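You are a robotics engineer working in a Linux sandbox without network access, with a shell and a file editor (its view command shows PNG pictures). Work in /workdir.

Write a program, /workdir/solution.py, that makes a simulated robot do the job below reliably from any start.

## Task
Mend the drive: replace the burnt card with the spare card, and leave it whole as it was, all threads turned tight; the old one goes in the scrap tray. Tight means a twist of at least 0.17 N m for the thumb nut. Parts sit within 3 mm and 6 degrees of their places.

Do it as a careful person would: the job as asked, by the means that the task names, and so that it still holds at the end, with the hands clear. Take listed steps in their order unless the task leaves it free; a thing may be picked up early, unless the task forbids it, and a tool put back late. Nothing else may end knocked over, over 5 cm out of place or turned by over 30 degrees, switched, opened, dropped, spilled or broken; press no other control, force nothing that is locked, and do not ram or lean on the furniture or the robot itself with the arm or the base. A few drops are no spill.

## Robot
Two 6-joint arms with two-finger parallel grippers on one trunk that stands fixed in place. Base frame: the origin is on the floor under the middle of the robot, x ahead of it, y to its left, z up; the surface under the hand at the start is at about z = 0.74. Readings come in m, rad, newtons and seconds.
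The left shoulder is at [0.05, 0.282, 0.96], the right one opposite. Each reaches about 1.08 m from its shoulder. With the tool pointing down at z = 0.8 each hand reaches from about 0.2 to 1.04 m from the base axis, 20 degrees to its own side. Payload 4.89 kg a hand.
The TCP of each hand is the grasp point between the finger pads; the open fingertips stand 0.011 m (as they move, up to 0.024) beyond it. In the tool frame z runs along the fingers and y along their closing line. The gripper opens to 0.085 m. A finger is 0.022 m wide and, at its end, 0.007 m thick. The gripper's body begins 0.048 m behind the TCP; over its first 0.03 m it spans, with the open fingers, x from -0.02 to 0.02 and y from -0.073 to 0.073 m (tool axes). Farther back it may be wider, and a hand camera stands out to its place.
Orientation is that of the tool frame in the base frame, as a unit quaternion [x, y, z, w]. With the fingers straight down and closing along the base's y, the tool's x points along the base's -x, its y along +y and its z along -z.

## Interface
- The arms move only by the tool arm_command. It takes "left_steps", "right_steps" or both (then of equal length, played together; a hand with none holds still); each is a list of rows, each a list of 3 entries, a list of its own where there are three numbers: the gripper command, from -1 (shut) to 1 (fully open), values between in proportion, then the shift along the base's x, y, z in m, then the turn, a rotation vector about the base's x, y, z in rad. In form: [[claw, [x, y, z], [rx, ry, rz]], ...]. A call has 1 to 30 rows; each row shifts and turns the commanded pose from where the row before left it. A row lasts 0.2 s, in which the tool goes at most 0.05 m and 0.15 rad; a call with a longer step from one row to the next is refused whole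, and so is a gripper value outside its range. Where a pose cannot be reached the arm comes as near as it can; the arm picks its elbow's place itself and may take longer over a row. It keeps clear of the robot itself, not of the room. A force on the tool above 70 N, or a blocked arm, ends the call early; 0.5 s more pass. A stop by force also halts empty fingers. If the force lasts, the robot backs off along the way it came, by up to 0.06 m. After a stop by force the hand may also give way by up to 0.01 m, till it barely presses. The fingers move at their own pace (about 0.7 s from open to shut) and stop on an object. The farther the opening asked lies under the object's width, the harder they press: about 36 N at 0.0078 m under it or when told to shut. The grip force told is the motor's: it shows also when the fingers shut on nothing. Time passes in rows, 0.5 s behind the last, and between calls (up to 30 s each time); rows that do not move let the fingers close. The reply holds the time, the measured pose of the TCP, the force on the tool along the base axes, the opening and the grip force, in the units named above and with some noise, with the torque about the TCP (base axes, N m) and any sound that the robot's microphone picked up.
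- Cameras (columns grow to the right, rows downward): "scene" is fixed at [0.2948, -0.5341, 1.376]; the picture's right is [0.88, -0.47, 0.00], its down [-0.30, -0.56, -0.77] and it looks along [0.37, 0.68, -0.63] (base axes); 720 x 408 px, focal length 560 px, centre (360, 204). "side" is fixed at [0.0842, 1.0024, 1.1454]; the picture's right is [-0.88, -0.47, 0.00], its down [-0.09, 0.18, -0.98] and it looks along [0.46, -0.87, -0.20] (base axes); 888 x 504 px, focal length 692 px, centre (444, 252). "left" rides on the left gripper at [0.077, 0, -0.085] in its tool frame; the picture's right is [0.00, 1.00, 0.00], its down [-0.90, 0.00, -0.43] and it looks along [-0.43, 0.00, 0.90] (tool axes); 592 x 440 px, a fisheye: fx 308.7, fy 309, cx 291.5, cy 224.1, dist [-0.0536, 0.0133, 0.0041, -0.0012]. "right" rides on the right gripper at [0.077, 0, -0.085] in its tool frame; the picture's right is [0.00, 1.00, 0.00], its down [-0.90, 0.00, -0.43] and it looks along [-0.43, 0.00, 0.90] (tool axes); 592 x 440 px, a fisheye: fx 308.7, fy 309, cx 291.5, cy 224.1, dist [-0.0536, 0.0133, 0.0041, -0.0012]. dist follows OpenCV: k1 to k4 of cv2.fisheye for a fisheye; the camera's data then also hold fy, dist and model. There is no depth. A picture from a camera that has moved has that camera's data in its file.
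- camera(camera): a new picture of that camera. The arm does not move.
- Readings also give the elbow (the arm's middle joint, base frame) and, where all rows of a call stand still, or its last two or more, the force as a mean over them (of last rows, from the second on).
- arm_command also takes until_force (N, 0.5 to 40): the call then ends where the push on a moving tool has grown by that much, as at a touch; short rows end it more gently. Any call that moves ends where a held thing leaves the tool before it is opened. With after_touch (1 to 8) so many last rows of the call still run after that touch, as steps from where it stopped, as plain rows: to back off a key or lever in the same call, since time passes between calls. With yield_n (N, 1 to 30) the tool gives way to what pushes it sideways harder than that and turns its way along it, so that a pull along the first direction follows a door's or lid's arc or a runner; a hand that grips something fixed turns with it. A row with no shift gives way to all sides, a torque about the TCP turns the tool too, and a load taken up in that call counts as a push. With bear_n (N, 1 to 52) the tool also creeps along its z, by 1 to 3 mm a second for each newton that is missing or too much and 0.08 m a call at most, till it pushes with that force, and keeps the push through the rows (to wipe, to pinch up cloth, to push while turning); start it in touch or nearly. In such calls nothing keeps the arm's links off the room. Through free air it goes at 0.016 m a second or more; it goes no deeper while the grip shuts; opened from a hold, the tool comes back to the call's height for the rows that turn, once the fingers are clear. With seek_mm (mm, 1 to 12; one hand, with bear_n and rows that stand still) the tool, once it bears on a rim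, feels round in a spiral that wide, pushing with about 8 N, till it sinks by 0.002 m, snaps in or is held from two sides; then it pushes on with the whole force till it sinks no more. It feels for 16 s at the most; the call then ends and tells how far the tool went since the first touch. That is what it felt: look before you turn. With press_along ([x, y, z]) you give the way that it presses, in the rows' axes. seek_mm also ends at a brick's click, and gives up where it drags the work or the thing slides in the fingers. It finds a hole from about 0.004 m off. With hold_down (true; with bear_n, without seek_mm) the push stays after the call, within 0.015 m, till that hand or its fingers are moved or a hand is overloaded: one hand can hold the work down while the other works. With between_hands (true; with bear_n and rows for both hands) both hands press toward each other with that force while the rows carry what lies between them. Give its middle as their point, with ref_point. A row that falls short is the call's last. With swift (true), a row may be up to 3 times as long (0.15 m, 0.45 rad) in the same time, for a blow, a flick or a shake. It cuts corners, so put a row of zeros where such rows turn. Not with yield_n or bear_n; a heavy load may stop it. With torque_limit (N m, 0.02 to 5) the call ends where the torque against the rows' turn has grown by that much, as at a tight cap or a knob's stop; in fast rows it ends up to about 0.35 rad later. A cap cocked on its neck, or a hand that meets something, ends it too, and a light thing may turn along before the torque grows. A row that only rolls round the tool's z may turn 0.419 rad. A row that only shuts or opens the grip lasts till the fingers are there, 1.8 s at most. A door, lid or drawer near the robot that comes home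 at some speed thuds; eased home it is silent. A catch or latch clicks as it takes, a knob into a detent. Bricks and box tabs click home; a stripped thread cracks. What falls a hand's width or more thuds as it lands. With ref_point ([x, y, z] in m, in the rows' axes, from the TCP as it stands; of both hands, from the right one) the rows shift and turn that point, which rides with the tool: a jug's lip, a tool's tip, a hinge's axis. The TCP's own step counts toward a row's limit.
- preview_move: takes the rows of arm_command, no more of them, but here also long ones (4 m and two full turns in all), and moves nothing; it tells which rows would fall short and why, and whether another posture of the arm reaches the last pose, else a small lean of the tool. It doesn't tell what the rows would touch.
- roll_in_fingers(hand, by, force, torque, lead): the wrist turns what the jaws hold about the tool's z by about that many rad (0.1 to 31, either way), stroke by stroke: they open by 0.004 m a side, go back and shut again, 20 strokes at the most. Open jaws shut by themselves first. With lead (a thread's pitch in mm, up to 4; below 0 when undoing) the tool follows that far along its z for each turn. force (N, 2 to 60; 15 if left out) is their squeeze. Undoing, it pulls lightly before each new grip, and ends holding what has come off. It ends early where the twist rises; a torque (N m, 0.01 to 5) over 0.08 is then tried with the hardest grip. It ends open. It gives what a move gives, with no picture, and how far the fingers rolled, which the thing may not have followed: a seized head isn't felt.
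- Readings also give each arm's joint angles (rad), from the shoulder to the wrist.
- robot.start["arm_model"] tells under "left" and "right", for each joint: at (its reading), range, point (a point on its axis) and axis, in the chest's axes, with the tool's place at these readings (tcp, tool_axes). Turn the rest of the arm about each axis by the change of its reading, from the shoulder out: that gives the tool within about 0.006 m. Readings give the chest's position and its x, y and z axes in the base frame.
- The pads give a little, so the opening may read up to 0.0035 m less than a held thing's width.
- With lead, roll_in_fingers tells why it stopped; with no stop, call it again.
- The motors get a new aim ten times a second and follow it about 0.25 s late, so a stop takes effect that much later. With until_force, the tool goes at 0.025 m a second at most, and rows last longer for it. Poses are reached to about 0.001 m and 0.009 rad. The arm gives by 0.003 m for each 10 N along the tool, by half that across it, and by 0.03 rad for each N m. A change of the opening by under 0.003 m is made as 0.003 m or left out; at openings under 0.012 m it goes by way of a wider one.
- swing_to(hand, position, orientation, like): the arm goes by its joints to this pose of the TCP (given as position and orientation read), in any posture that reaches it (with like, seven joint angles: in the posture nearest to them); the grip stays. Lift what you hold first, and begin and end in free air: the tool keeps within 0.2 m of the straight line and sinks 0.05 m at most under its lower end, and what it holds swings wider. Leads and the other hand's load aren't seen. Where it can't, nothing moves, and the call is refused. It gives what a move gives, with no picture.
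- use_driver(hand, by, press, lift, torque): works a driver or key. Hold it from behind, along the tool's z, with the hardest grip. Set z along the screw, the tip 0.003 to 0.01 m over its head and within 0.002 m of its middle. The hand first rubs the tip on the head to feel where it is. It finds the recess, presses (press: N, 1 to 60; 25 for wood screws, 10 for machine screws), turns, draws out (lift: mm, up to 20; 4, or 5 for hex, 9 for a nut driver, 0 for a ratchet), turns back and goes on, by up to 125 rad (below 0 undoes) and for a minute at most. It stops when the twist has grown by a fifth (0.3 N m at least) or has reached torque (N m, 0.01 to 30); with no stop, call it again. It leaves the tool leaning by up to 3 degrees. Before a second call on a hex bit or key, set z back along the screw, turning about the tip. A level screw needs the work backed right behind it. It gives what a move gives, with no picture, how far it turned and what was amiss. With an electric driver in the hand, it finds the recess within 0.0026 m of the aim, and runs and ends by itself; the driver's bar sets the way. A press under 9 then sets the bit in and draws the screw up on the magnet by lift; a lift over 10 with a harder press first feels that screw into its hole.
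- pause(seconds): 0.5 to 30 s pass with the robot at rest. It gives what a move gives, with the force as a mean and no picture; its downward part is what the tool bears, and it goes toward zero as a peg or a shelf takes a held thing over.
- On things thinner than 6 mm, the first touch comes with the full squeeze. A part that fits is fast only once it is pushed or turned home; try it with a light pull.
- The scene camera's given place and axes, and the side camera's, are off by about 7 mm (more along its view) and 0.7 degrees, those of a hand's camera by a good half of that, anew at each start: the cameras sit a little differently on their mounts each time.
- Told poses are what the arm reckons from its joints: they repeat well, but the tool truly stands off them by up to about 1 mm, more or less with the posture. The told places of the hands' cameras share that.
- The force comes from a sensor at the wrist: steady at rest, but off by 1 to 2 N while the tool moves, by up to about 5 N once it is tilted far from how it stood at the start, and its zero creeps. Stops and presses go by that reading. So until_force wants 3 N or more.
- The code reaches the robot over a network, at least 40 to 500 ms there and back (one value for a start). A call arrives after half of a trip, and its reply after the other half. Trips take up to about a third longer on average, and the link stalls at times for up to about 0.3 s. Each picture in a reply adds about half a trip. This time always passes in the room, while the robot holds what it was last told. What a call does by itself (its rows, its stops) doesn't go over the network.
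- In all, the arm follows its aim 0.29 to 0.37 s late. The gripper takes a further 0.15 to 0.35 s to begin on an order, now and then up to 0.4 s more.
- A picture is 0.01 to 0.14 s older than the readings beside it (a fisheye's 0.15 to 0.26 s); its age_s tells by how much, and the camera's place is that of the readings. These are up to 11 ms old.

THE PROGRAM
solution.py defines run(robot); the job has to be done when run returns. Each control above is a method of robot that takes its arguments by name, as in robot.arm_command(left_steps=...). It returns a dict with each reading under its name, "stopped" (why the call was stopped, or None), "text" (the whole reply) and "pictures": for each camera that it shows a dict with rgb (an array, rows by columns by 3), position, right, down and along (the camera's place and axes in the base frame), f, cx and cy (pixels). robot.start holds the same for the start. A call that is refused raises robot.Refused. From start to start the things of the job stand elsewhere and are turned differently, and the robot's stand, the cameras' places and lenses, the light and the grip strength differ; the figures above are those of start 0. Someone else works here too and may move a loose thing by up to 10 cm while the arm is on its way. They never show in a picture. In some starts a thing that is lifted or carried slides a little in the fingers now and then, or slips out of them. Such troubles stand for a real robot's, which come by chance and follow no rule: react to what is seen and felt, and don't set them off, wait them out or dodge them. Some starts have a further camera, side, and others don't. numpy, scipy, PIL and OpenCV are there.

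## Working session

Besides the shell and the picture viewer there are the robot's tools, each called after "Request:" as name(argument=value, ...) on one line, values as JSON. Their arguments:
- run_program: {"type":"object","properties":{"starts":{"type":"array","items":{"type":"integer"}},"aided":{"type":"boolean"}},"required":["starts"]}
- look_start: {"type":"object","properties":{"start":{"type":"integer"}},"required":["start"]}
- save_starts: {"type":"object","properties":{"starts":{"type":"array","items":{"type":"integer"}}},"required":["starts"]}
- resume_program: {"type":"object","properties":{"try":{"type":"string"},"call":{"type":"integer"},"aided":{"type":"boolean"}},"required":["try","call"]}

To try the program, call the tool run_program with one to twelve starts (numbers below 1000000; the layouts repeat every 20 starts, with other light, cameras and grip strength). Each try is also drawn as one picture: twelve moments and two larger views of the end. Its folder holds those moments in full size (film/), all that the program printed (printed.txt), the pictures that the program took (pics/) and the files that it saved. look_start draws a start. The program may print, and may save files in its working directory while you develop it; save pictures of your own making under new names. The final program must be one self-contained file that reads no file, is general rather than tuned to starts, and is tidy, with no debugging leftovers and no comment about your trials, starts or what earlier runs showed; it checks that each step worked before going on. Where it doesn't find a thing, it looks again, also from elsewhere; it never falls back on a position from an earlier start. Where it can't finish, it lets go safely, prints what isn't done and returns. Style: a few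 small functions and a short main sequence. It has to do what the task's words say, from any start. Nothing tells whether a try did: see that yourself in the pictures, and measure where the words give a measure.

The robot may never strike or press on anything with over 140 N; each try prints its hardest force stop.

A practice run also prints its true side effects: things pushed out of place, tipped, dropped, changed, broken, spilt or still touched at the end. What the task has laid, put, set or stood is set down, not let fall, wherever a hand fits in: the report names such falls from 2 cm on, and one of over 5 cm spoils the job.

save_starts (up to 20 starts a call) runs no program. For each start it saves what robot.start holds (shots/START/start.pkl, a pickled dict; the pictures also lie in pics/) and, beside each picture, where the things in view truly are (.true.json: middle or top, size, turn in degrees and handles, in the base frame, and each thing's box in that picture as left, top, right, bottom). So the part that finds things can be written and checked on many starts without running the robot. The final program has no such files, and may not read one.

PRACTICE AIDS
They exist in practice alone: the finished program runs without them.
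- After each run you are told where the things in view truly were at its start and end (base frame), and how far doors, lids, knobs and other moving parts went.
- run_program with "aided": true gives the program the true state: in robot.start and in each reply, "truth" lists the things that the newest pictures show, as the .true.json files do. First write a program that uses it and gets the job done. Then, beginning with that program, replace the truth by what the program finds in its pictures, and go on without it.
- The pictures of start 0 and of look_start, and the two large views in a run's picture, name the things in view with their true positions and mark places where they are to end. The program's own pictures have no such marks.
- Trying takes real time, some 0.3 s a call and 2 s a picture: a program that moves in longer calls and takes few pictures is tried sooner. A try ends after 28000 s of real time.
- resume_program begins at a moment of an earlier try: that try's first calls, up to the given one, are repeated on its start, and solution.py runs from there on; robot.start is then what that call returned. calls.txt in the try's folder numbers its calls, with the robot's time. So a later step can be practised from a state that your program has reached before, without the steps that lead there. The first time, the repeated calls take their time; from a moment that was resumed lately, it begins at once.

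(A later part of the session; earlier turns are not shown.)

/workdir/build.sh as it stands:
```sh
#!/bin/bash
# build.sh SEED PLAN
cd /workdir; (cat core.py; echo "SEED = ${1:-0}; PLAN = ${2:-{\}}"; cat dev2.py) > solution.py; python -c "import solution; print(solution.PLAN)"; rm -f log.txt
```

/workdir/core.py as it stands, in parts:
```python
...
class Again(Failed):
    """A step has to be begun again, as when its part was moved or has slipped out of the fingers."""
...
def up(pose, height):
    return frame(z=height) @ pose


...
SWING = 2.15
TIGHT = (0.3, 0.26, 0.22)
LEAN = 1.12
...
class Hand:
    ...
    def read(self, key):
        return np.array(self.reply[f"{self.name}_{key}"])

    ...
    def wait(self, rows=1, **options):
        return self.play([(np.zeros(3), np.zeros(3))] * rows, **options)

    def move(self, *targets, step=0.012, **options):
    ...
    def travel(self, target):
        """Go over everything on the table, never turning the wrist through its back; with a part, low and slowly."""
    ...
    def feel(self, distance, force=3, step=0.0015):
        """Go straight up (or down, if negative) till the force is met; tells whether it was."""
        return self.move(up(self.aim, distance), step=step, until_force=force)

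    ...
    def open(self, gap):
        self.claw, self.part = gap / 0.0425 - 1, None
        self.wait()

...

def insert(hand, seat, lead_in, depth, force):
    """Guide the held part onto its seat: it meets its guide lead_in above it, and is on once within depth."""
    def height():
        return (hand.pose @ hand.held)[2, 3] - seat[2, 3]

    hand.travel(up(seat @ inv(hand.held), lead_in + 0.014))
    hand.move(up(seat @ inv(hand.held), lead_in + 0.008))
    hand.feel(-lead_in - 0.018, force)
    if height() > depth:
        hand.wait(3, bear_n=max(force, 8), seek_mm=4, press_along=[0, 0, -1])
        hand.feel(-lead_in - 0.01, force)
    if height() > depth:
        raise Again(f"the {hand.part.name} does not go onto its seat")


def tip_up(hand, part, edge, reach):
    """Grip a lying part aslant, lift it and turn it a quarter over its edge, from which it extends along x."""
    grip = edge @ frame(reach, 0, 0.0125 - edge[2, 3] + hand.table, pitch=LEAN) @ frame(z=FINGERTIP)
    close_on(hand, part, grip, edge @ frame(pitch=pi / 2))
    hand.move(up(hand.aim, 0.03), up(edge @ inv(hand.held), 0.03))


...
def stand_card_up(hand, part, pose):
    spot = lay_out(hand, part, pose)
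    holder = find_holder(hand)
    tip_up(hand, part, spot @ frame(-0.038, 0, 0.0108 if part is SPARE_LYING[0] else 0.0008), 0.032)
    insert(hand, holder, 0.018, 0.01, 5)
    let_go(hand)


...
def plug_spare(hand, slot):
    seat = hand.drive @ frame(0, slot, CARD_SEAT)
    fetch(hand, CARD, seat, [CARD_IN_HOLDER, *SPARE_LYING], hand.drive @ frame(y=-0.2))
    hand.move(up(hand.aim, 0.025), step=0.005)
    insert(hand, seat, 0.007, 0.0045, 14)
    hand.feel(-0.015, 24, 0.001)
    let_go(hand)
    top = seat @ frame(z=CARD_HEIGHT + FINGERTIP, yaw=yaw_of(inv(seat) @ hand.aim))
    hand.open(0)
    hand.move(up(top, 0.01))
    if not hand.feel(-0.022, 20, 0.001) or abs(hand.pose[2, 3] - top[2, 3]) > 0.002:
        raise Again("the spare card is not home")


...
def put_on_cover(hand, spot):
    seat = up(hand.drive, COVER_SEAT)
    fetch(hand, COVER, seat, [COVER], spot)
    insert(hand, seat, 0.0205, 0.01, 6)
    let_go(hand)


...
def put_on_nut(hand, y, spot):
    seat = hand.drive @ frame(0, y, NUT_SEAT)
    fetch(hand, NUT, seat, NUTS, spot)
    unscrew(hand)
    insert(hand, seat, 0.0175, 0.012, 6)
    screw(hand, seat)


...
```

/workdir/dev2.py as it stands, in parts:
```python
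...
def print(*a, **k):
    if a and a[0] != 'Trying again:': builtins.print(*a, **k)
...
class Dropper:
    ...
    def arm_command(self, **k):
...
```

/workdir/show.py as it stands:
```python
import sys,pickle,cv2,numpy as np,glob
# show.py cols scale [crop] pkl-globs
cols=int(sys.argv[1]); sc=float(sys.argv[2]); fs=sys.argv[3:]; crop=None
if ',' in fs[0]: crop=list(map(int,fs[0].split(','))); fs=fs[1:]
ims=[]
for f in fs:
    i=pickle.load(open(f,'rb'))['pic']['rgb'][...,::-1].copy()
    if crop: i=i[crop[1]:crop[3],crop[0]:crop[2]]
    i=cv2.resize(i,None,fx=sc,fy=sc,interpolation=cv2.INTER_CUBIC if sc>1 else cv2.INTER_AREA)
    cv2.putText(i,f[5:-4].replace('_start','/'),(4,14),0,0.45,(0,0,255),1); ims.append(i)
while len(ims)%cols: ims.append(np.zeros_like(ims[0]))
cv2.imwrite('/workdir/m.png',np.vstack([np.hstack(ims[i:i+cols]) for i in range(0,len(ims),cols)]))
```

Request:
run_program(starts=[40,41,42,43,44,45,46,47,48,49,50,51], aided=true)

```text
start 40: the program ran to its end; ended at 924 s after 464 calls; force stops 0; side effects: none; picture: runs/021_start40/film.png
truly, at the start (base frame, m): fan cover middle [0.609, 0.0, 0.82], turned -90.0 degrees; red card middle [0.604, 0.069, 0.78], turned -90.0 degrees; red card middle [0.604, 0.023, 0.78], turned -90.0 degrees; red card middle [0.604, -0.023, 0.78], turned -90.0 degrees; spare card middle [0.689, -0.154, 0.77], turned -103.0 degrees; thumb nut middle [0.609, 0.11, 0.82], turned -90.0 degrees; thumb nut middle [0.609, -0.11, 0.82], turned -90.0 degrees; burnt card middle [0.604, -0.069, 0.78], turned -90.0 degrees; scrap tray top [0.695, 0.143, 0.744], turned 94.0 degrees; card holder middle [0.694, -0.155, 0.751], turned -103.0 degrees; scrap tray middle [0.695, 0.143, 0.754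], turned 94.0 degrees; leaflet middle [0.925, 0.055, 0.873], turned -88.0 degrees
truly, at the end (base frame, m): fan cover middle [0.608, 0.0, 0.82], turned -90.0 degrees; red card middle [0.604, 0.069, 0.78], turned -90.0 degrees; red card middle [0.604, 0.023, 0.78], turned -90.0 degrees; red card middle [0.604, -0.023, 0.78], turned -90.0 degrees; spare card middle [0.604, -0.069, 0.78], turned -90.0 degrees; thumb nut middle [0.609, 0.11, 0.82], turned -169.0 degrees; thumb nut middle [0.609, -0.11, 0.82], turned -171.0 degrees; burnt card middle [0.691, 0.15, 0.75], turned -178.0 degrees; scrap tray top [0.695, 0.143, 0.744], turned 94.0 degrees
done 924 []

start 41: the program ran to its end; ended at 1009 s after 481 calls; force stops 0; side effects: none; picture: runs/021_start41/film.png
truly, at the start (base frame, m): fan cover middle [0.609, 0.1, 0.82], turned -90.0 degrees; red card middle [0.604, 0.169, 0.78], turned -90.0 degrees; red card middle [0.604, 0.123, 0.78], turned -90.0 degrees; red card middle [0.604, 0.077, 0.78], turned -90.0 degrees; spare card middle [0.492, -0.074, 0.77], turned -115.0 degrees; thumb nut middle [0.609, 0.21, 0.82], turned -90.0 degrees; thumb nut middle [0.609, -0.01, 0.82], turned -90.0 degrees; burnt card middle [0.604, 0.031, 0.78], turned -90.0 degrees; scrap tray top [0.651, 0.291, 0.744], turned -38.0 degrees; card holder middle [0.497, -0.076, 0.751], turned -115.0 degrees; scrap tray middle [0.651, 0.291, 0.754], turned -38.0 degrees
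truly, at the end (base frame, m): fan cover middle [0.609, 0.099, 0.82], turned -90.0 degrees; red card middle [0.604, 0.169, 0.78], turned -90.0 degrees; red card middle [0.604, 0.123, 0.78], turned -90.0 degrees; red card middle [0.604, 0.077, 0.78], turned -90.0 degrees; spare card middle [0.604, 0.031, 0.78], turned -90.0 degrees; thumb nut middle [0.609, -0.01, 0.82], turned -170.0 degrees; thumb nut middle [0.609, 0.21, 0.82], turned -171.0 degrees; burnt card middle [0.652, 0.298, 0.75], turned -175.0 degrees; scrap tray top [0.651, 0.291, 0.744], turned -38.0 degrees; scrap tray middle [0.651, 0.291, 0.754], turned -38.0 degrees
done 1008 []

start 42: the program ran to its end; ended at 1217 s after 495 calls; force stops 0; side effects: none; picture: runs/021_start42/film.png
truly, at the start (base frame, m): fan cover middle [0.709, 0.0, 0.82], turned -90.0 degrees; red card middle [0.704, 0.069, 0.78], turned -90.0 degrees; red card middle [0.704, 0.023, 0.78], turned -90.0 degrees; red card middle [0.704, -0.023, 0.78], turned -90.0 degrees; spare card middle [0.605, -0.144, 0.77], turned -91.0 degrees; thumb nut middle [0.709, 0.11, 0.82], turned -90.0 degrees; thumb nut middle [0.709, -0.11, 0.82], turned -90.0 degrees; burnt card middle [0.704, -0.069, 0.78], turned -90.0 degrees; scrap tray top [0.694, 0.23, 0.744], turned -90.0 degrees; scrap tray middle [0.694, 0.23, 0.754], turned -90.0 degrees; card holder middle [0.61, -0.144, 0.751], turned -91.0 degrees; leaflet middle [0.888, -0.046, 0.873], turned -89.0 degrees
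truly, at the end (base frame, m): fan cover middle [0.709, 0.0, 0.82], turned -90.0 degrees; red card middle [0.704, 0.069, 0.78], turned -90.0 degrees; red card middle [0.704, 0.023, 0.78], turned -90.0 degrees; red card middle [0.704, -0.023, 0.78], turned -90.0 degrees; spare card middle [0.704, -0.069, 0.78], turned -90.0 degrees; thumb nut middle [0.709, 0.11, 0.82], turned -178.0 degrees; thumb nut middle [0.709, -0.11, 0.82], turned -172.0 degrees; burnt card middle [0.697, 0.235, 0.75], turned -177.0 degrees; scrap tray top [0.694, 0.23, 0.744], turned -90.0 degrees; scrap tray middle [0.694, 0.23, 0.754], turned -90.0 degrees
done 1216 []

start 43: the program ran to its end; ended at 1048 s after 501 calls; force stops 0; side effects: none; picture: runs/021_start43/film.png
truly, at the start (base frame, m): fan cover middle [0.659, 0.05, 0.82], turned -90.0 degrees; red card middle [0.654, 0.119, 0.78], turned -90.0 degrees; red card middle [0.654, 0.073, 0.78], turned -90.0 degrees; red card middle [0.654, 0.027, 0.78], turned -90.0 degrees; spare card middle [0.541, -0.106, 0.77], turned -59.0 degrees; thumb nut middle [0.659, 0.16, 0.82], turned -90.0 degrees; thumb nut middle [0.659, -0.06, 0.82], turned -90.0 degrees; burnt card middle [0.654, -0.019, 0.78], turned -90.0 degrees; scrap tray top [0.677, 0.248, 0.744], turned 88.0 degrees; card holder middle [0.546, -0.103, 0.751], turned -59.0 degrees; leaflet middle [0.881, -0.026, 0.873], turned -89.0 degrees; scrap tray middle [0.677, 0.248, 0.754], turned 88.0 degrees
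truly, at the end (base frame, m): fan cover middle [0.659, 0.05, 0.82], turned -90.0 degrees; red card middle [0.654, 0.119, 0.78], turned -90.0 degrees; red card middle [0.654, 0.073, 0.78], turned -90.0 degrees; red card middle [0.654, 0.027, 0.78], turned -90.0 degrees; spare card middle [0.654, -0.019, 0.78], turned -90.0 degrees; thumb nut middle [0.659, -0.06, 0.82], turned -169.0 degrees; thumb nut middle [0.659, 0.16, 0.82], turned -173.0 degrees; burnt card middle [0.674, 0.254, 0.75], turned 176.0 degrees; scrap tray top [0.677, 0.248, 0.744], turned 88.0 degrees; scrap tray middle [0.677, 0.248, 0.754], turned 88.0 degrees
done 1048 []

start 44: the program ran to its end; ended at 1137 s after 524 calls; force stops 0; side effects: none; picture: runs/021_start44/film.png
truly, at the start (base frame, m): fan cover middle [0.659, 0.0, 0.82], turned -90.0 degrees; red card middle [0.654, 0.069, 0.78], turned -90.0 degrees; red card middle [0.654, 0.023, 0.78], turned -90.0 degrees; red card middle [0.654, -0.023, 0.78], turned -90.0 degrees; spare card middle [0.615, -0.207, 0.77], turned -91.0 degrees; thumb nut middle [0.659, 0.11, 0.82], turned -90.0 degrees; thumb nut middle [0.659, -0.11, 0.82], turned -90.0 degrees; burnt card middle [0.654, -0.069, 0.78], turned -90.0 degrees; scrap tray top [0.644, 0.23, 0.744], turned -90.0 degrees; scrap tray middle [0.644, 0.23, 0.754], turned -90.0 degrees; card holder middle [0.621, -0.207, 0.751], turned -91.0 degrees
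truly, at the end (base frame, m): fan cover middle [0.659, 0.0, 0.82], turned -90.0 degrees; red card middle [0.654, 0.069, 0.78], turned -90.0 degrees; red card middle [0.654, 0.023, 0.78], turned -90.0 degrees; red card middle [0.654, -0.023, 0.78], turned -90.0 degrees; spare card middle [0.654, -0.069, 0.78], turned -90.0 degrees; thumb nut middle [0.659, 0.11, 0.82], turned 156.0 degrees; thumb nut middle [0.659, -0.11, 0.82], turned -149.0 degrees; burnt card middle [0.634, 0.241, 0.75], turned 162.0 degrees; scrap tray top [0.644, 0.23, 0.744], turned -90.0 degrees; scrap tray middle [0.644, 0.23, 0.754], turned -90.0 degrees; card holder middle [0.62, -0.207, 0.751], turned -92.0 degrees
done 1137 ['243 the thumb nut slipped out of the fingers', '935 the fingers did not close on the thumb nut', '967 the thumb nut slipped out of the fingers']

start 45: the program ran to its end; ended at 974 s after 465 calls; force stops 0; side effects: none; picture: runs/021_start45/film.png
truly, at the start (base frame, m): fan cover middle [0.609, -0.05, 0.82], turned -90.0 degrees; red card middle [0.604, 0.019, 0.78], turned -90.0 degrees; red card middle [0.604, -0.027, 0.78], turned -90.0 degrees; red card middle [0.604, -0.073, 0.78], turned -90.0 degrees; spare card middle [0.654, -0.267, 0.77], turned -94.0 degrees; thumb nut middle [0.609, 0.06, 0.82], turned -90.0 degrees; thumb nut middle [0.609, -0.16, 0.82], turned -90.0 degrees; burnt card middle [0.604, -0.119, 0.78], turned -90.0 degrees; scrap tray top [0.594, 0.18, 0.744], turned -90.0 degrees; scrap tray middle [0.594, 0.18, 0.754], turned -90.0 degrees; card holder middle [0.66, -0.268, 0.751], turned -94.0 degrees; leaflet middle [0.84, -0.111, 0.873], turned -83.0 degrees
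truly, at the end (base frame, m): fan cover middle [0.609, -0.05, 0.82], turned -90.0 degrees; red card middle [0.604, 0.019, 0.78], turned -90.0 degrees; red card middle [0.604, -0.027, 0.78], turned -90.0 degrees; red card middle [0.604, -0.073, 0.78], turned -90.0 degrees; spare card middle [0.604, -0.119, 0.78], turned -90.0 degrees; thumb nut middle [0.609, 0.06, 0.82], turned -170.0 degrees; thumb nut middle [0.609, -0.16, 0.82], turned -169.0 degrees; burnt card middle [0.592, 0.185, 0.75], turned 177.0 degrees; scrap tray top [0.594, 0.18, 0.744], turned -90.0 degrees; card holder middle [0.66, -0.268, 0.751], turned -94.0 degrees; scrap tray middle [0.594, 0.18, 0.754], turned -90.0 degrees
done 974 []

start 46: the program ran to its end; ended at 1019 s after 465 calls; force stops 0; side effects: none; picture: runs/021_start46/film.png
truly, at the start (base frame, m): fan cover middle [0.609, 0.0, 0.82], turned -90.0 degrees; red card middle [0.604, 0.069, 0.78], turned -90.0 degrees; red card middle [0.604, 0.023, 0.78], turned -90.0 degrees; red card middle [0.604, -0.023, 0.78], turned -90.0 degrees; spare card middle [0.72, -0.182, 0.77], turned -66.0 degrees; thumb nut middle [0.609, 0.11, 0.82], turned -90.0 degrees; thumb nut middle [0.609, -0.11, 0.82], turned -90.0 degrees; burnt card middle [0.604, -0.069, 0.78], turned -90.0 degrees; scrap tray top [0.594, 0.23, 0.744], turned -90.0 degrees; scrap tray middle [0.594, 0.23, 0.754], turned -90.0 degrees; card holder middle [0.725, -0.18, 0.751], turned -66.0 degrees
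truly, at the end (base frame, m): fan cover middle [0.609, 0.0, 0.82], turned -90.0 degrees; red card middle [0.604, 0.069, 0.78], turned -90.0 degrees; red card middle [0.604, 0.023, 0.78], turned -90.0 degrees; red card middle [0.604, -0.023, 0.78], turned -90.0 degrees; spare card middle [0.605, -0.069, 0.78], turned -90.0 degrees; thumb nut middle [0.609, 0.11, 0.82], turned -168.0 degrees; thumb nut middle [0.609, -0.11, 0.82], turned -170.0 degrees; burnt card middle [0.594, 0.236, 0.75], turned -178.0 degrees; scrap tray top [0.594, 0.23, 0.744], turned -90.0 degrees; scrap tray middle [0.594, 0.23, 0.754], turned -90.0 degrees
done 1018 []

start 47: the program ran to its end; ended at 1113 s after 563 calls; force stops 0; side effects: none; picture: runs/021_start47/film.png
truly, at the start (base frame, m): fan cover middle [0.609, 0.0, 0.82], turned -90.0 degrees; red card middle [0.604, 0.069, 0.78], turned -90.0 degrees; red card middle [0.604, 0.023, 0.78], turned -90.0 degrees; red card middle [0.604, -0.023, 0.78], turned -90.0 degrees; spare card middle [0.51, -0.179, 0.77], turned -59.0 degrees; thumb nut middle [0.609, 0.11, 0.82], turned -90.0 degrees; thumb nut middle [0.609, -0.11, 0.82], turned -90.0 degrees; burnt card middle [0.604, -0.069, 0.78], turned -90.0 degrees; scrap tray top [0.617, 0.203, 0.744], turned 158.0 degrees; scrap tray middle [0.617, 0.203, 0.754], turned 158.0 degrees; card holder middle [0.515, -0.176, 0.751], turned -59.0 degrees
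truly, at the end (base frame, m): fan cover middle [0.609, 0.0, 0.82], turned -90.0 degrees; red card middle [0.604, 0.069, 0.78], turned -90.0 degrees; red card middle [0.604, 0.023, 0.78], turned -90.0 degrees; red card middle [0.604, -0.023, 0.78], turned -90.0 degrees; spare card middle [0.604, -0.069, 0.78], turned -90.0 degrees; thumb nut middle [0.609, -0.11, 0.82], turned 141.0 degrees; thumb nut middle [0.609, 0.11, 0.82], turned -99.0 degrees; burnt card middle [0.616, 0.21, 0.75], turned 172.0 degrees; scrap tray top [0.617, 0.203, 0.744], turned 158.0 degrees; card holder middle [0.515, -0.176, 0.751], turned -59.0 degrees; scrap tray middle [0.617, 0.203, 0.754], turned 158.0 degrees
done 1113 ['691 the thumb nut slipped out of the fingers', '720 the fingers did not close on the thumb nut', '957 the thumb nut had to be set upright']

start 48: the program ran to its end; ended at 1080 s after 505 calls; force stops 0; side effects: none; picture: runs/021_start48/film.png
truly, at the start (base frame, m): fan cover middle [0.609, -0.05, 0.82], turned -90.0 degrees; red card middle [0.604, 0.019, 0.78], turned -90.0 degrees; red card middle [0.604, -0.027, 0.78], turned -90.0 degrees; red card middle [0.604, -0.073, 0.78], turned -90.0 degrees; spare card middle [0.625, -0.234, 0.77], turned -92.0 degrees; thumb nut middle [0.609, 0.06, 0.82], turned -90.0 degrees; thumb nut middle [0.609, -0.16, 0.82], turned -90.0 degrees; burnt card middle [0.604, -0.119, 0.78], turned -90.0 degrees; scrap tray top [0.614, 0.145, 0.744], turned -164.0 degrees; card holder middle [0.63, -0.234, 0.751], turned -92.0 degrees; scrap tray middle [0.614, 0.145, 0.754], turned -164.0 degrees
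truly, at the end (base frame, m): fan cover middle [0.609, -0.049, 0.82], turned -90.0 degrees; red card middle [0.604, 0.019, 0.78], turned -90.0 degrees; red card middle [0.604, -0.027, 0.78], turned -90.0 degrees; red card middle [0.604, -0.073, 0.78], turned -90.0 degrees; spare card middle [0.603, -0.118, 0.78], turned -90.0 degrees; thumb nut middle [0.609, 0.06, 0.82], turned -162.0 degrees; thumb nut middle [0.609, -0.16, 0.82], turned 145.0 degrees; burnt card middle [0.61, 0.151, 0.75], turned 180.0 degrees; scrap tray top [0.614, 0.145, 0.744], turned -164.0 degrees; card holder middle [0.63, -0.234, 0.751], turned -92.0 degrees
done 1080 ['235 the thumb nut slipped out of the fingers', '702 something is in the way of the fan cover']

start 49: the program ran to its end; ended at 1063 s after 485 calls; force stops 0; side effects: none; picture: runs/021_start49/film.png
truly, at the start (base frame, m): fan cover middle [0.559, -0.05, 0.82], turned -90.0 degrees; red card middle [0.554, 0.019, 0.78], turned -90.0 degrees; red card middle [0.554, -0.027, 0.78], turned -90.0 degrees; red card middle [0.554, -0.073, 0.78], turned -90.0 degrees; spare card middle [0.423, -0.173, 0.77], turned -98.0 degrees; thumb nut middle [0.559, 0.06, 0.82], turned -90.0 degrees; thumb nut middle [0.559, -0.16, 0.82], turned -90.0 degrees; burnt card middle [0.554, -0.119, 0.78], turned -90.0 degrees; scrap tray top [0.544, 0.18, 0.744], turned -90.0 degrees; scrap tray middle [0.544, 0.18, 0.754], turned -90.0 degrees; leaflet middle [0.784, -0.022, 0.873], turned -107.0 degrees; card holder middle [0.428, -0.174, 0.751], turned -98.0 degrees
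truly, at the end (base frame, m): fan cover middle [0.559, -0.05, 0.82], turned -90.0 degrees; red card middle [0.554, 0.019, 0.78], turned -90.0 degrees; red card middle [0.554, -0.027, 0.78], turned -90.0 degrees; red card middle [0.554, -0.073, 0.78], turned -90.0 degrees; spare card middle [0.554, -0.119, 0.78], turned -90.0 degrees; thumb nut middle [0.559, 0.06, 0.82], turned -173.0 degrees; thumb nut middle [0.559, -0.16, 0.82], turned -172.0 degrees; burnt card middle [0.545, 0.189, 0.75], turned -170.0 degrees; scrap tray top [0.544, 0.18, 0.744], turned -90.0 degrees; scrap tray middle [0.544, 0.18, 0.754], turned -90.0 degrees; card holder middle [0.428, -0.174, 0.751], turned -98.0 degrees
done 1062 ['723 the fan cover does not go onto its seat']

start 50: the program ran to its end; ended at 733 s after 335 calls; force stops 0; side effects: drive card is still touched; picture: runs/021_start50/film.png
truly, at the start (base frame, m): fan cover middle [0.609, -0.05, 0.82], turned -90.0 degrees; red card middle [0.604, 0.019, 0.78], turned -90.0 degrees; red card middle [0.604, -0.027, 0.78], turned -90.0 degrees; red card middle [0.604, -0.073, 0.78], turned -90.0 degrees; spare card middle [0.453, -0.271, 0.77], turned -111.0 degrees; thumb nut middle [0.609, 0.06, 0.82], turned -90.0 degrees; thumb nut middle [0.609, -0.16, 0.82], turned -90.0 degrees; burnt card middle [0.604, -0.119, 0.78], turned -90.0 degrees; scrap tray top [0.65, 0.138, 0.744], turned -15.0 degrees; card holder middle [0.458, -0.273, 0.751], turned -111.0 degrees; scrap tray middle [0.65, 0.138, 0.754], turned -15.0 degrees
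truly, at the end (base frame, m): fan cover middle [0.44, -0.049, 0.753], turned -90.0 degrees; red card middle [0.604, 0.019, 0.78], turned -90.0 degrees; red card middle [0.604, -0.027, 0.78], turned -90.0 degrees; red card middle [0.604, -0.073, 0.78], turned -90.0 degrees; spare card middle [0.603, -0.12, 0.78], turned -90.0 degrees; thumb nut middle [0.509, 0.059, 0.746], turned -149.0 degrees; thumb nut middle [0.51, -0.16, 0.746], turned -144.0 degrees; burnt card middle [0.646, 0.137, 0.75], turned -179.0 degrees; scrap tray top [0.65, 0.138, 0.744], turned -15.0 degrees; card holder middle [0.457, -0.273, 0.751], turned -111.0 degrees; scrap tray middle [0.65, 0.138, 0.754], turned -15.0 degrees; leaflet middle [0.893, -0.141, 0.873], turned -82.0 degrees
Not done: Again('the spare card does not go onto its seat') 733 ['617 the spare card does not go onto its seat', '634 the spare card does not go onto its seat', '650 the spare card does not go onto its seat', '666 the spare card does not go onto its seat', '683 the spare card does not go onto its seat', '699 the spare card does not go onto its seat', '716 the spare card does not go onto its seat', '733 the spare card does not go onto its seat']

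start 51: the program ran to its end; ended at 975 s after 490 calls; force stops 0; side effects: none; picture: runs/021_start51/film.png
truly, at the start (base frame, m): fan cover middle [0.609, 0.0, 0.82], turned -90.0 degrees; red card middle [0.604, 0.069, 0.78], turned -90.0 degrees; red card middle [0.604, 0.023, 0.78], turned -90.0 degrees; red card middle [0.604, -0.023, 0.78], turned -90.0 degrees; spare card middle [0.592, -0.222, 0.77], turned -85.0 degrees; thumb nut middle [0.609, 0.11, 0.82], turned -90.0 degrees; thumb nut middle [0.609, -0.11, 0.82], turned -90.0 degrees; burnt card middle [0.604, -0.069, 0.78], turned -90.0 degrees; scrap tray top [0.594, 0.23, 0.744], turned -90.0 degrees; card holder middle [0.598, -0.222, 0.751], turned -85.0 degrees; scrap tray middle [0.594, 0.23, 0.754], turned -90.0 degrees; leaflet middle [0.853, 0.125, 0.873], turned -92.0 degrees
truly, at the end (base frame, m): fan cover middle [0.608, 0.0, 0.82], turned -90.0 degrees; red card middle [0.604, 0.069, 0.78], turned -90.0 degrees; red card middle [0.604, 0.023, 0.78], turned -90.0 degrees; red card middle [0.604, -0.023, 0.78], turned -90.0 degrees; spare card middle [0.604, -0.069, 0.78], turned -90.0 degrees; thumb nut middle [0.609, 0.11, 0.82], turned -43.0 degrees; thumb nut middle [0.609, -0.11, 0.82], turned -173.0 degrees; burnt card middle [0.591, 0.24, 0.75], turned 175.0 degrees; scrap tray top [0.594, 0.23, 0.744], turned -90.0 degrees; scrap tray middle [0.594, 0.23, 0.754], turned -90.0 degrees; card holder middle [0.598, -0.222, 0.751], turned -85.0 degrees
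done 975 ['372 the thumb nut slipped out of the fingers']
```

```bash
cd /workdir; echo == 50; sed -n '/CARD_IN_HOLDER/,$p' runs/021_start50/log.txt | head -24 | cut -c1-200; echo == 49; grep -A22 -m1 "plug_spare" runs/021_start49/log.txt | cut -c1-200; echo == 48;  grep -A14 -m1 "plug_spare" runs/021_start48/log.txt | cut -c1-200; echo; grep -h tighten runs/021*/log.txt | grep -v "\[" | tr '\n' ';'
```

```text
== 50
574 inspect 37 CARD_IN_HOLDER [ 457.7 -272.7  743.6] -20.7 tilt 0 [0.73 0.97 0.97 0.4  0.44 0.28 0.3  0.21 0.27] 8.2 ('card holder', [0.458, -0.273, 0.751], -111.0, 0)
591     close_on [6] False [-156.  -220.7   48.6] [ 0.1 -0.3  0.2]
606     insert [14] True [ -5.1 -68.4  69.8] [ 0.2 -0.1 -1.2]
615     insert [14, 4, [0, 0, -1]] True [ -7.1 -71.1  65.9] [-0.1  0.2  0.2]
617     insert [14] True [ -7.1 -71.1  65.8] [0.3 0.  0.6]
617 EVENT 617 the spare card does not go onto its seat
624 heard snap
624     insert [14] True [ -5.1 -68.2  65. ] [0.  0.9 0.9]
632     insert [14, 4, [0, 0, -1]] True [ -6.2 -70.4  65.1] [0.9 1.3 0.8]
634     insert [14] True [ -6.2 -70.4  65.2] [0.9 0.6 0.4]
634 EVENT 634 the spare card does not go onto its seat
636 heard pop
641 heard snap
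641     insert [14] True [ -5.3 -68.4  64.9] [1.  0.8 0.3]
648     insert [14, 4, [0, 0, -1]] True [ -5.7 -69.9  65.1] [0.7 0.9 0.3]
650     insert [14] True [ -5.7 -69.9  65.1] [0.6 0.6 1.4]
650 EVENT 650 the spare card does not go onto its seat
652 heard pop
657 heard snap
657     insert [14] True [ -5.2 -68.1  64.8] [1.  0.7 0.2]
664     insert [14, 4, [0, 0, -1]] True [ -5.7 -69.8  65.2] [0.4 0.6 0.9]
666     insert [14] True [ -5.7 -69.7  65.2] [0.7 0.4 1. ]
666 EVENT 666 the spare card does not go onto its seat
668 heard pop
== 49
642     plug_spare [24] True [ -4.7 -68.6  59. ] [ 0.  -0.2  1.4]
654     plug_spare [20] True [  1.8 -68.9  89.7] [ 0.3 -0.4  2.7]
660 search 41 fan cover 0.58 [368. -50.]
668 search 42 fan cover 0.76 [368. -50.]
685 inspect 45 COVER [369.6 -49.6 739.7] -0.7 tilt 0 [0.82 0.81 0.81] 12.0 ('fan cover', [0.369, -0.05, 0.753], -90.0, 0)
703     close_on [6] False [-189.3    0.1   32.7] [0.1 0.1 0.7]
715     insert [6] True [ -0.1  -0.1 117.5] [0.3 0.1 0.6]
721     insert [8, 4, [0, 0, -1]] True [ -1.9  -2.3 109.2] [-0.1 -0.6  1. ]
723     insert [6] True [ -1.8  -2.4 109.2] [ 0.1 -0.2  1. ]
723 EVENT 723 the fan cover does not go onto its seat
730     insert [6] True [ 0.8 -0.1 99. ] [ 0.3 -0.3  0.3]
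730 inserted fan cover [ 1.1 -0.4  0.2 -8.  -6.  -6.5]
739 search 46 thumb nut 0.93 [ 462. -101.]
739 search 46 thumb nut 0.93 [ 462. -101.]
754 inspect 49 NUT [ 463.  -100.4  739.7] 0.0 tilt 0 [0.97 0.97 0.97 0.76 0.76 0.76] 1.1 ('thumb nut', [0.463, -0.101, 0.746], -149.0, 0)
761     close_on [6] False [-95.4 -50.9  26.2] [ 0.3 -0.2  1. ]
764     unscrew [6] False [-95.6 -50.9  30.7] [-0.1 -0.1 -0.1]
774     insert [6] True [   0.8 -110.1  104.5] [ 0.5 -0.1  0.6]
774 inserted thumb nut [ 0.4 -0.   4.8  4.   0.   1.5]
889 tighten True 0.72 -0.2 36.8
899 search 50 thumb nut 0.93 [458.  60.]
899 search 50 thumb nut 0.9 [459.  60.]
914 inspect 53 NUT [458.3  60.1 739.7] 0.0 tilt 0 [1.   1.   1.   0.82 0.82 0.82] 1.3 ('thumb nut', [0.458, 0.06, 0.746], -147.0, 0)
== 48
646     plug_spare [24] True [ -4.9 -68.5  59.4] [-0.1  0.8  1.3]
658     plug_spare [20] True [  1.4 -68.7  89.8] [-0.2  0.5  1.9]
665 search 42 fan cover 0.8 [440. -50.]
683 inspect 45 COVER [440.9 -49.6 739.8] -0.3 tilt 0 [0.83 0.83 0.83] 12.8 ('fan cover', [0.44, -0.05, 0.753], -90.0, 0)
702     close_on [6] True [-167.9    0.1   40.7] [0.5 0.5 1.3]
702 EVENT 702 something is in the way of the fan cover
707 search 46 fan cover 0.67 [ 413. -111.]
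725 inspect 49 COVER [ 413.4 -111.3  739.8] -5.4 tilt 0 [0.82 0.82 0.82] 11.4 ('fan cover', [0.413, -0.111, 0.753], -94.0, 0)
743     close_on [6] False [-195.1  -61.9   32.3] [0.3 0.2 0.3]
756     insert [6] True [  1.6  -0.3 117.7] [0.4 0.4 0.7]
760     insert [8, 4, [0, 0, -1]] True [ 0.7  0.8 98.9] [-1.1  0.1  2.6]
762     insert [6] True [ 0.7  0.8 98.9] [0.2 0.  0.3]
762 inserted fan cover [  0.2   1.    0.5   6.    2.  -13.2]
771 search 50 thumb nut 0.94 [ 508. -160.]
771 search 50 thumb nut 0.91 [ 508. -160.]

765 tighten True 0.35 -0.15 32.9;916 tighten True 0.68 -0.17 32.8;845 tighten True 0.68 -0.1 40.6;1000 tighten True 0.28 -0.11 40.4;1035 tighten True 0.21 -0.11 43.4;1208 tighten True 0.42 -0.14 43.9;885 tighten True 0.33 -0.13 45.4;1040 tighten True 0.39 -0.13 45.9;898 tighten True 0.45 -0.11 44.7;1129 tighten True 0.75 -0.18 44.2;814 tighten True 0.24 -0.13 39.0;966 tighten True 0.29 -0.11 38.8;847 tighten True 0.67 -0.26 35.1;1010 tighten True 0.66 -0.1 34.9;866 tighten True 0.16 -0.13 34.2;1105 tighten True 0.51 -0.08 34.8;916 tighten True 0.42 -0.27 43.0;1073 tighten True 0.54 -0.21 43.0;889 tighten True 0.72 -0.2 36.8;1055 tighten True 0.74 -0.1 37.0;822 tighten True 0.39 -0.15 40.8;967 tighten True 0.57 -0.16 40.6;
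```

```bash
cd /workdir; for s in 44 47 48 51; do echo == $s; grep -E -A7 "EVENT.*(nut)" runs/021_start$s/log.txt | grep -v -E "unscrew|STOPPED|search" | cut -c1-200; done; grep -h "inserted spare" runs/021*/log.txt;  grep -h "inserted fan" runs/021*/log.txt; grep -c "insert \[8" runs/021*/log.txt | tr '\n' ' '
```

```text
== 44
243 EVENT 243 the thumb nut slipped out of the fingers
273 inspect 21 NUT [556.1 -97.6 740.2] -0.0 tilt 0 [1.   1.   1.   0.77 0.77 0.77] 0.9 ('thumb nut', [0.555, -0.098, 0.746], -123.0, 0)
280     close_on [6] False [-103.1  -97.6   25.8] [-0.1 -0.3  0.3]
292     set_down [3] True [-100.1 -149.9   25.7] [-0.2 -0.1  0.7]
--
935 EVENT 935 the fingers did not close on the thumb nut
956 inspect 57 NUT [525.9  57.6 740.2] -0.0 tilt 0 [0.99 0.99 0.99 0.78 0.78 0.78] 0.7 ('thumb nut', [0.526, 0.057, 0.746], -146.0, 0)
963     close_on [6] False [-133.4   57.3   26.4] [-0.3  0.4  0. ]
967 EVENT 967 the thumb nut slipped out of the fingers
970 heard thud
991 inspect 61 NUT [570.4  80.2 740.2] -0.0 tilt 0 [0.99 0.99 0.99 0.75 0.75 0.75] 1.5 ('thumb nut', [0.57, 0.08, 0.746], -134.0, 0)
1000     close_on [6] False [-88.9  80.   26.6] [-0.3 -0.3  0.1]
== 47
691 EVENT 691 the thumb nut slipped out of the fingers
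710 inspect 52 NUT [510.3 108.7 740.4] -0.1 tilt 0 [0.99 0.99 0.99 0.79 0.78 0.78] 1.2 ('thumb nut', [0.51, 0.11, 0.746], -148.0, 0)
717     close_on [6] False [-98.8 108.9  26.2] [-2.4  0.2 -0.2]
720 EVENT 720 the fingers did not close on the thumb nut
738 inspect 56 NUT [495.7 181.2 740.4] -0.1 tilt 0 [0.98 0.98 0.98 0.76 0.76 0.76] 1.1 ('thumb nut', [0.495, 0.182, 0.746], -151.0, 0)
746     close_on [6] False [-113.   181.5   26.2] [-1.6 -0.1 -0.1]
762     insert [6] True [  -0.1 -109.9  104.7] [-1.5 -0.5  1.3]
762 inserted thumb nut [-0.3  0.2  4.9  4.  -2.   1.2]
--
957 EVENT 957 the thumb nut had to be set upright
977 inspect 66 NUT [409.9 -64.1 740.4] -0.1 tilt 0 [0.96 0.96 0.96 0.77 0.77 0.77] 1.2 ('thumb nut', [0.409, -0.063, 0.746], -74.0, 0)
983     close_on [6] False [-199.2  -62.9   25.7] [-2.2  0.3  0.4]
999     insert [6] True [  0.6 110.1 106.1] [-1.9 -0.4  0.5]
999 inserted thumb nut [ 0.8  0.1  6.8  2.  -2.   5.2]
== 48
235 EVENT 235 the thumb nut slipped out of the fingers
239 heard thud
263 inspect 21 NUT [ 425.8 -154.3  739.8] 0.0 tilt 0 [0.98 0.98 0.98 0.8  0.8  0.8 ] 1.1 ('thumb nut', [0.425, -0.155, 0.746], 171.0, 0)
271     close_on [6] False [-183.3 -103.9   25.9] [-0.7  0.6  0.1]
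== 51
372 EVENT 372 the thumb nut slipped out of the fingers
394 inspect 24 NUT [608.8 110.2 817.9] 0.0 tilt 0 [0.84 0.84 0.85] 0.6 ('thumb nut', [0.609, 0.11, 0.825], 95.0, 0)
400     close_on [6] False [ -0.5 109.8 104.1] [0.3 1.  0.4]
422     set_down [3] True [-99.7 110.4  25.9] [0.4 0.9 1.5]
444 inspect 28 COVER [609.3   0.2 806.2] 0.8 tilt 0 [0.83 0.83 0.83] 10.7 ('fan cover', [0.609, 0.0, 0.82], -90.0, 0)
557 inserted spare card [-0.   0.4  2.9  1.4  1.4 -2.4]
622 inserted spare card [-0.3 -0.1 -0.4  0.   0.  -0.5]
788 inserted spare card [ 0.4  0.2 -0.5  0.   0.   2.3]
656 inserted spare card [0.  0.3 3.7 1.4 1.4 2.7]
658 inserted spare card [-0.3  0.3  0.7 -4.2 -4.2 -2.7]
588 inserted spare card [ 0.  -0.  -0.5  0.   0.  -0.6]
608 inserted spare card [ 0.4  0.  -0.6  0.  -2.8  2.4]
588 inserted spare card [ 0.2  0.2  1.6  2.8 -0.  -1.7]
642 inserted spare card [ 0.1  0.4 -1.   1.4 -1.4  0.2]
639 inserted spare card [ 0.2 -0.1 -1.4  1.4  1.4 -0.5]
606 inserted spare card [-0.   0.4  0.5 -2.8 -0.   1.9]
624 inserted fan cover [ 0.6  0.9  0.4 -0.  -4.   0.4]
691 inserted fan cover [-0.3 -0.7  0.1 -2.  -0.   3.5]
865 inserted fan cover [ 1.1 -0.5  0.2 -4.  -2.  -3.7]
730 inserted fan cover [  0.1  -0.7   0.3  -6.  -16.   -6.1]
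734 inserted fan cover [-0.2  0.2  0.5 -4.  -2.   2.1]
660 inserted fan cover [ 0.8 -0.5  0.2  2.  -0.   2.2]
681 inserted fan cover [-0.2 -0.5  0.6 -4.  -0.  -0.5]
660 inserted fan cover [-0.1 -0.1  0.3  8.   8.  -2.8]
762 inserted fan cover [  0.2   1.    0.5   6.    2.  -13.2]
730 inserted fan cover [ 1.1 -0.4  0.2 -8.  -6.  -6.5]
676 inserted fan cover [ 0.3  0.4  0.3  2.   0.  -2.9]
runs/021_start40/log.txt:0 runs/021_start41/log.txt:0 runs/021_start42/log.txt:0 runs/021_start43/log.txt:1 runs/021_start44/log.txt:0 runs/021_start45/log.txt:0 runs/021_start46/log.txt:0 runs/021_start47/log.txt:1 runs/021_start48/log.txt:1 runs/021_start49/log.txt:1 runs/021_start50/log.txt:0 runs/021_start51/log.txt:0 
```

```bash
cd /workdir; grep -E "inspect.*NUT|tighten|inserted thumb" runs/021_start48/log.txt | cut -c1-200 | tail -6; tail -8 runs/021_start48/calls.txt;  grep -E " 86[0-9]\.[0-9] s" runs/021_start47/calls.txt; cat > solution.py <<'E'
import numpy as np
from scipy.spatial.transform import Rotation as R
Z=[0,0,0]
def yaw(r):
    m=R.from_quat(r['right_orientation']).as_matrix()*[-1,1,-1]; return np.arctan2(m[1,0],m[0,0])
def nut(robot,r):
    t=robot.camera(camera='right')['truth']; t=[x for x in t if x['name']=='thumb nut' and abs(x['centre'][1]-r['right_position'][1])<0.02]; return [x['yaw'] for x in t]
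def run(robot):
    r=robot.start; print(r['right_grasp_force'], round(np.degrees(yaw(r))), nut(robot,r))
    robot.pause(seconds=3)
    for i in range(24):
        r=robot.arm_command(right_steps=[[-1,Z,[0,0,-0.015]]])
        print((round(np.degrees(yaw(r))), r['right_wrist_torque'][2], *(nut(robot,r) if i%2 else [])), end=' ')
E
```

```text
786 inspect 53 NUT [ 508.5 -159.7  739.8] 0.0 tilt 0 [0.98 0.98 0.98 0.77 0.77 0.77] 1.1 ('thumb nut', [0.509, -0.16, 0.746], 170.0, 0)
807 inserted thumb nut [ 0.1 -0.2  4.4 -4.   2.   0.8]
916 tighten True 0.42 -0.27 43.0
941 inspect 57 NUT [510.   59.9 739.8] 0.1 tilt 0 [1.   1.   1.   0.78 0.78 0.78] 1.0 ('thumb nut', [0.51, 0.06, 0.746], -147.0, 0)
962 inserted thumb nut [ 0.7  0.1  4.5 -2.  -0.  -5.2]
1073 tighten True 0.54 -0.21 43.0
498 1060.0 s arm_command
499 1061.7 s arm_command
500 1062.8 s arm_command
501 1064.4 s arm_command
502 1072.6 s arm_command
503 1074.1 s arm_command
504 1076.0 s arm_command
505 1080.2 s arm_command
438 860.5 s arm_command
439 862.1 s arm_command
440 865.7 s arm_command
441 867.0 s arm_command
442 868.9 s arm_command
```

Request:
resume_program(try="021_start48", call=502, aided=true)

```text
start 48: the program ran to its end; ended at 1108 s after 38 calls; force stops 0; side effects: drive nut is still touched; picture: runs/022_start48/film.png
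truly, at the start (base frame, m): fan cover middle [0.609, -0.05, 0.82], turned -90.0 degrees; red card middle [0.604, 0.019, 0.78], turned -90.0 degrees; red card middle [0.604, -0.027, 0.78], turned -90.0 degrees; red card middle [0.604, -0.073, 0.78], turned -90.0 degrees; spare card middle [0.625, -0.234, 0.77], turned -92.0 degrees; thumb nut middle [0.609, 0.06, 0.82], turned -90.0 degrees; thumb nut middle [0.609, -0.16, 0.82], turned -90.0 degrees; burnt card middle [0.604, -0.119, 0.78], turned -90.0 degrees; scrap tray top [0.614, 0.145, 0.744], turned -164.0 degrees; card holder middle [0.63, -0.234, 0.751], turned -92.0 degrees; scrap tray middle [0.614, 0.145, 0.754], turned -164.0 degrees
truly, at the end (base frame, m): fan cover middle [0.609, -0.049, 0.82], turned -90.0 degrees; red card middle [0.604, 0.019, 0.78], turned -90.0 degrees; red card middle [0.604, -0.027, 0.78], turned -90.0 degrees; red card middle [0.604, -0.073, 0.78], turned -90.0 degrees; spare card middle [0.603, -0.118, 0.78], turned -90.0 degrees; thumb nut middle [0.609, 0.06, 0.82], turned -175.0 degrees; thumb nut middle [0.609, -0.16, 0.82], turned 145.0 degrees; burnt card middle [0.61, 0.151, 0.75], turned 180.0 degrees; scrap tray top [0.614, 0.145, 0.744], turned -164.0 degrees; scrap tray middle [0.614, 0.145, 0.754], turned -164.0 degrees; leaflet middle [0.901, -0.043, 0.873], turned -75.0 degrees; card holder middle [0.63, -0.234, 0.751], turned -92.0 degrees
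43.0 92 [-162.0]
(92, 0.14) (91, 0.27, -163.0) (91, 0.21) (90, 0.28, -164.0) (89, 0.23) (88, 0.31, -165.0) (87, 0.29) (87, 0.34, -166.0) (86, 0.35) (84, 0.23, -168.0) (84, 0.33) (83, 0.38, -169.0) (82, 0.29) (81, 0.37, -170.0) (80, 0.33) (80, 0.35, -171.0) (79, 0.42) (78, 0.34, -173.0) (77, 0.39) (76, 0.33, -174.0) (75, 0.38) (74, 0.36, -175.0) (74, 0.38) (73, 0.37, -175.0)
```

Request:
resume_program(try="021_start47", call=440, aided=true)

```text
start 47: the program ran to its end; ended at 894 s after 38 calls; force stops 0; side effects: drive nut is still touched; picture: runs/023_start47/film.png
truly, at the start (base frame, m): fan cover middle [0.609, 0.0, 0.82], turned -90.0 degrees; red card middle [0.604, 0.069, 0.78], turned -90.0 degrees; red card middle [0.604, 0.023, 0.78], turned -90.0 degrees; red card middle [0.604, -0.023, 0.78], turned -90.0 degrees; spare card middle [0.51, -0.179, 0.77], turned -59.0 degrees; thumb nut middle [0.609, 0.11, 0.82], turned -90.0 degrees; thumb nut middle [0.609, -0.11, 0.82], turned -90.0 degrees; burnt card middle [0.604, -0.069, 0.78], turned -90.0 degrees; scrap tray top [0.617, 0.203, 0.744], turned 158.0 degrees; scrap tray middle [0.617, 0.203, 0.754], turned 158.0 degrees; card holder middle [0.515, -0.176, 0.751], turned -59.0 degrees
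truly, at the end (base frame, m): fan cover middle [0.609, 0.0, 0.82], turned -90.0 degrees; red card middle [0.604, 0.069, 0.78], turned -90.0 degrees; red card middle [0.604, 0.023, 0.78], turned -90.0 degrees; red card middle [0.604, -0.023, 0.78], turned -90.0 degrees; spare card middle [0.604, -0.069, 0.78], turned -90.0 degrees; thumb nut middle [0.609, -0.11, 0.82], turned 136.0 degrees; thumb nut middle [0.507, -0.058, 0.746], turned 150.0 degrees; burnt card middle [0.616, 0.21, 0.75], turned 172.0 degrees; scrap tray top [0.617, 0.203, 0.744], turned 158.0 degrees; card holder middle [0.515, -0.176, 0.751], turned -59.0 degrees; leaflet middle [0.935, -0.046, 0.873], turned -87.0 degrees; scrap tray middle [0.617, 0.203, 0.754], turned 158.0 degrees
34.8 114 [141.0]
(114, 0.18) (113, 0.31, 140.0) (112, 0.22) (111, 0.23, 140.0) (111, 0.22) (110, 0.25, 139.0) (109, 0.21) (108, 0.23, 138.0) (107, 0.23) (106, 0.21, 138.0) (105, 0.19) (105, 0.18, 137.0) (104, 0.21) (103, 0.18, 137.0) (102, 0.17) (101, 0.17, 137.0) (100, 0.14) (99, 0.15, 137.0) (98, 0.11) (97, 0.12, 136.0) (96, 0.06) (96, 0.1, 136.0) (95, 0.12) (94, 0.14, 136.0)
```

```bash
cd /workdir; python - <<'E'
s = open('core.py').read()
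def rep(a, b):
    global s
    assert s.count(a) == 1, (s.count(a), a)
    s = s.replace(a, b)
rep("TIGHT = (0.3, 0.26, 0.22)", "TIGHT = (0.36, 0.3, 0.24)")
i, j = s.index('def insert'), s.index('def tip_up')
s = s[:i] + '''def insert(hand, seat, lead_in, force, depth=None):
    """Guide the held part onto its seat, whose guide begins lead_in above it. It is on once it is within depth
    of the seat or, if it is a plug, once it stands a light pull."""
    hand.travel(up(seat @ inv(hand.held), lead_in + 0.014))
    hand.move(up(seat @ inv(hand.held), lead_in + 0.008))
    for seeking in (False, True):
        if seeking:
            hand.wait(3, bear_n=max(force, 8), seek_mm=4, press_along=[0, 0, -1])
        hand.feel(-lead_in - 0.02, force)
        if (hand.pose @ hand.held)[2, 3] < seat[2, 3] + depth if depth else hand.feel(0.004, 3, 0.0005):
            return
    raise Again(f"the {hand.part.name} does not go onto its seat")


''' + s[j:]
rep("insert(hand, holder, 0.018, 0.01, 5)", "insert(hand, holder, 0.018, 5, 0.01)")
rep('''    insert(hand, seat, 0.007, 0.0045, 14)
    hand.feel(-0.015, 24, 0.001)
''', '''    insert(hand, seat, 0.007, 24)
''')
rep("insert(hand, seat, 0.0205, 0.01, 6)", "insert(hand, seat, 0.0205, 6, 0.01)")
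rep("insert(hand, seat, 0.0175, 0.012, 6)", "insert(hand, seat, 0.0175, 6, 0.012)")
open('core.py', 'w').write(s)
E
./build.sh 1 "{'plug_spare':(0.05,0.3)}"; python show.py 3 2.5 215,130,385,290 runs/018_start21/04[5-7]*.pkl runs/018_start21/049*.pkl runs/018_start21/05[01]*.pkl
```

```text
{'plug_spare': (0.05, 0.3)}
```

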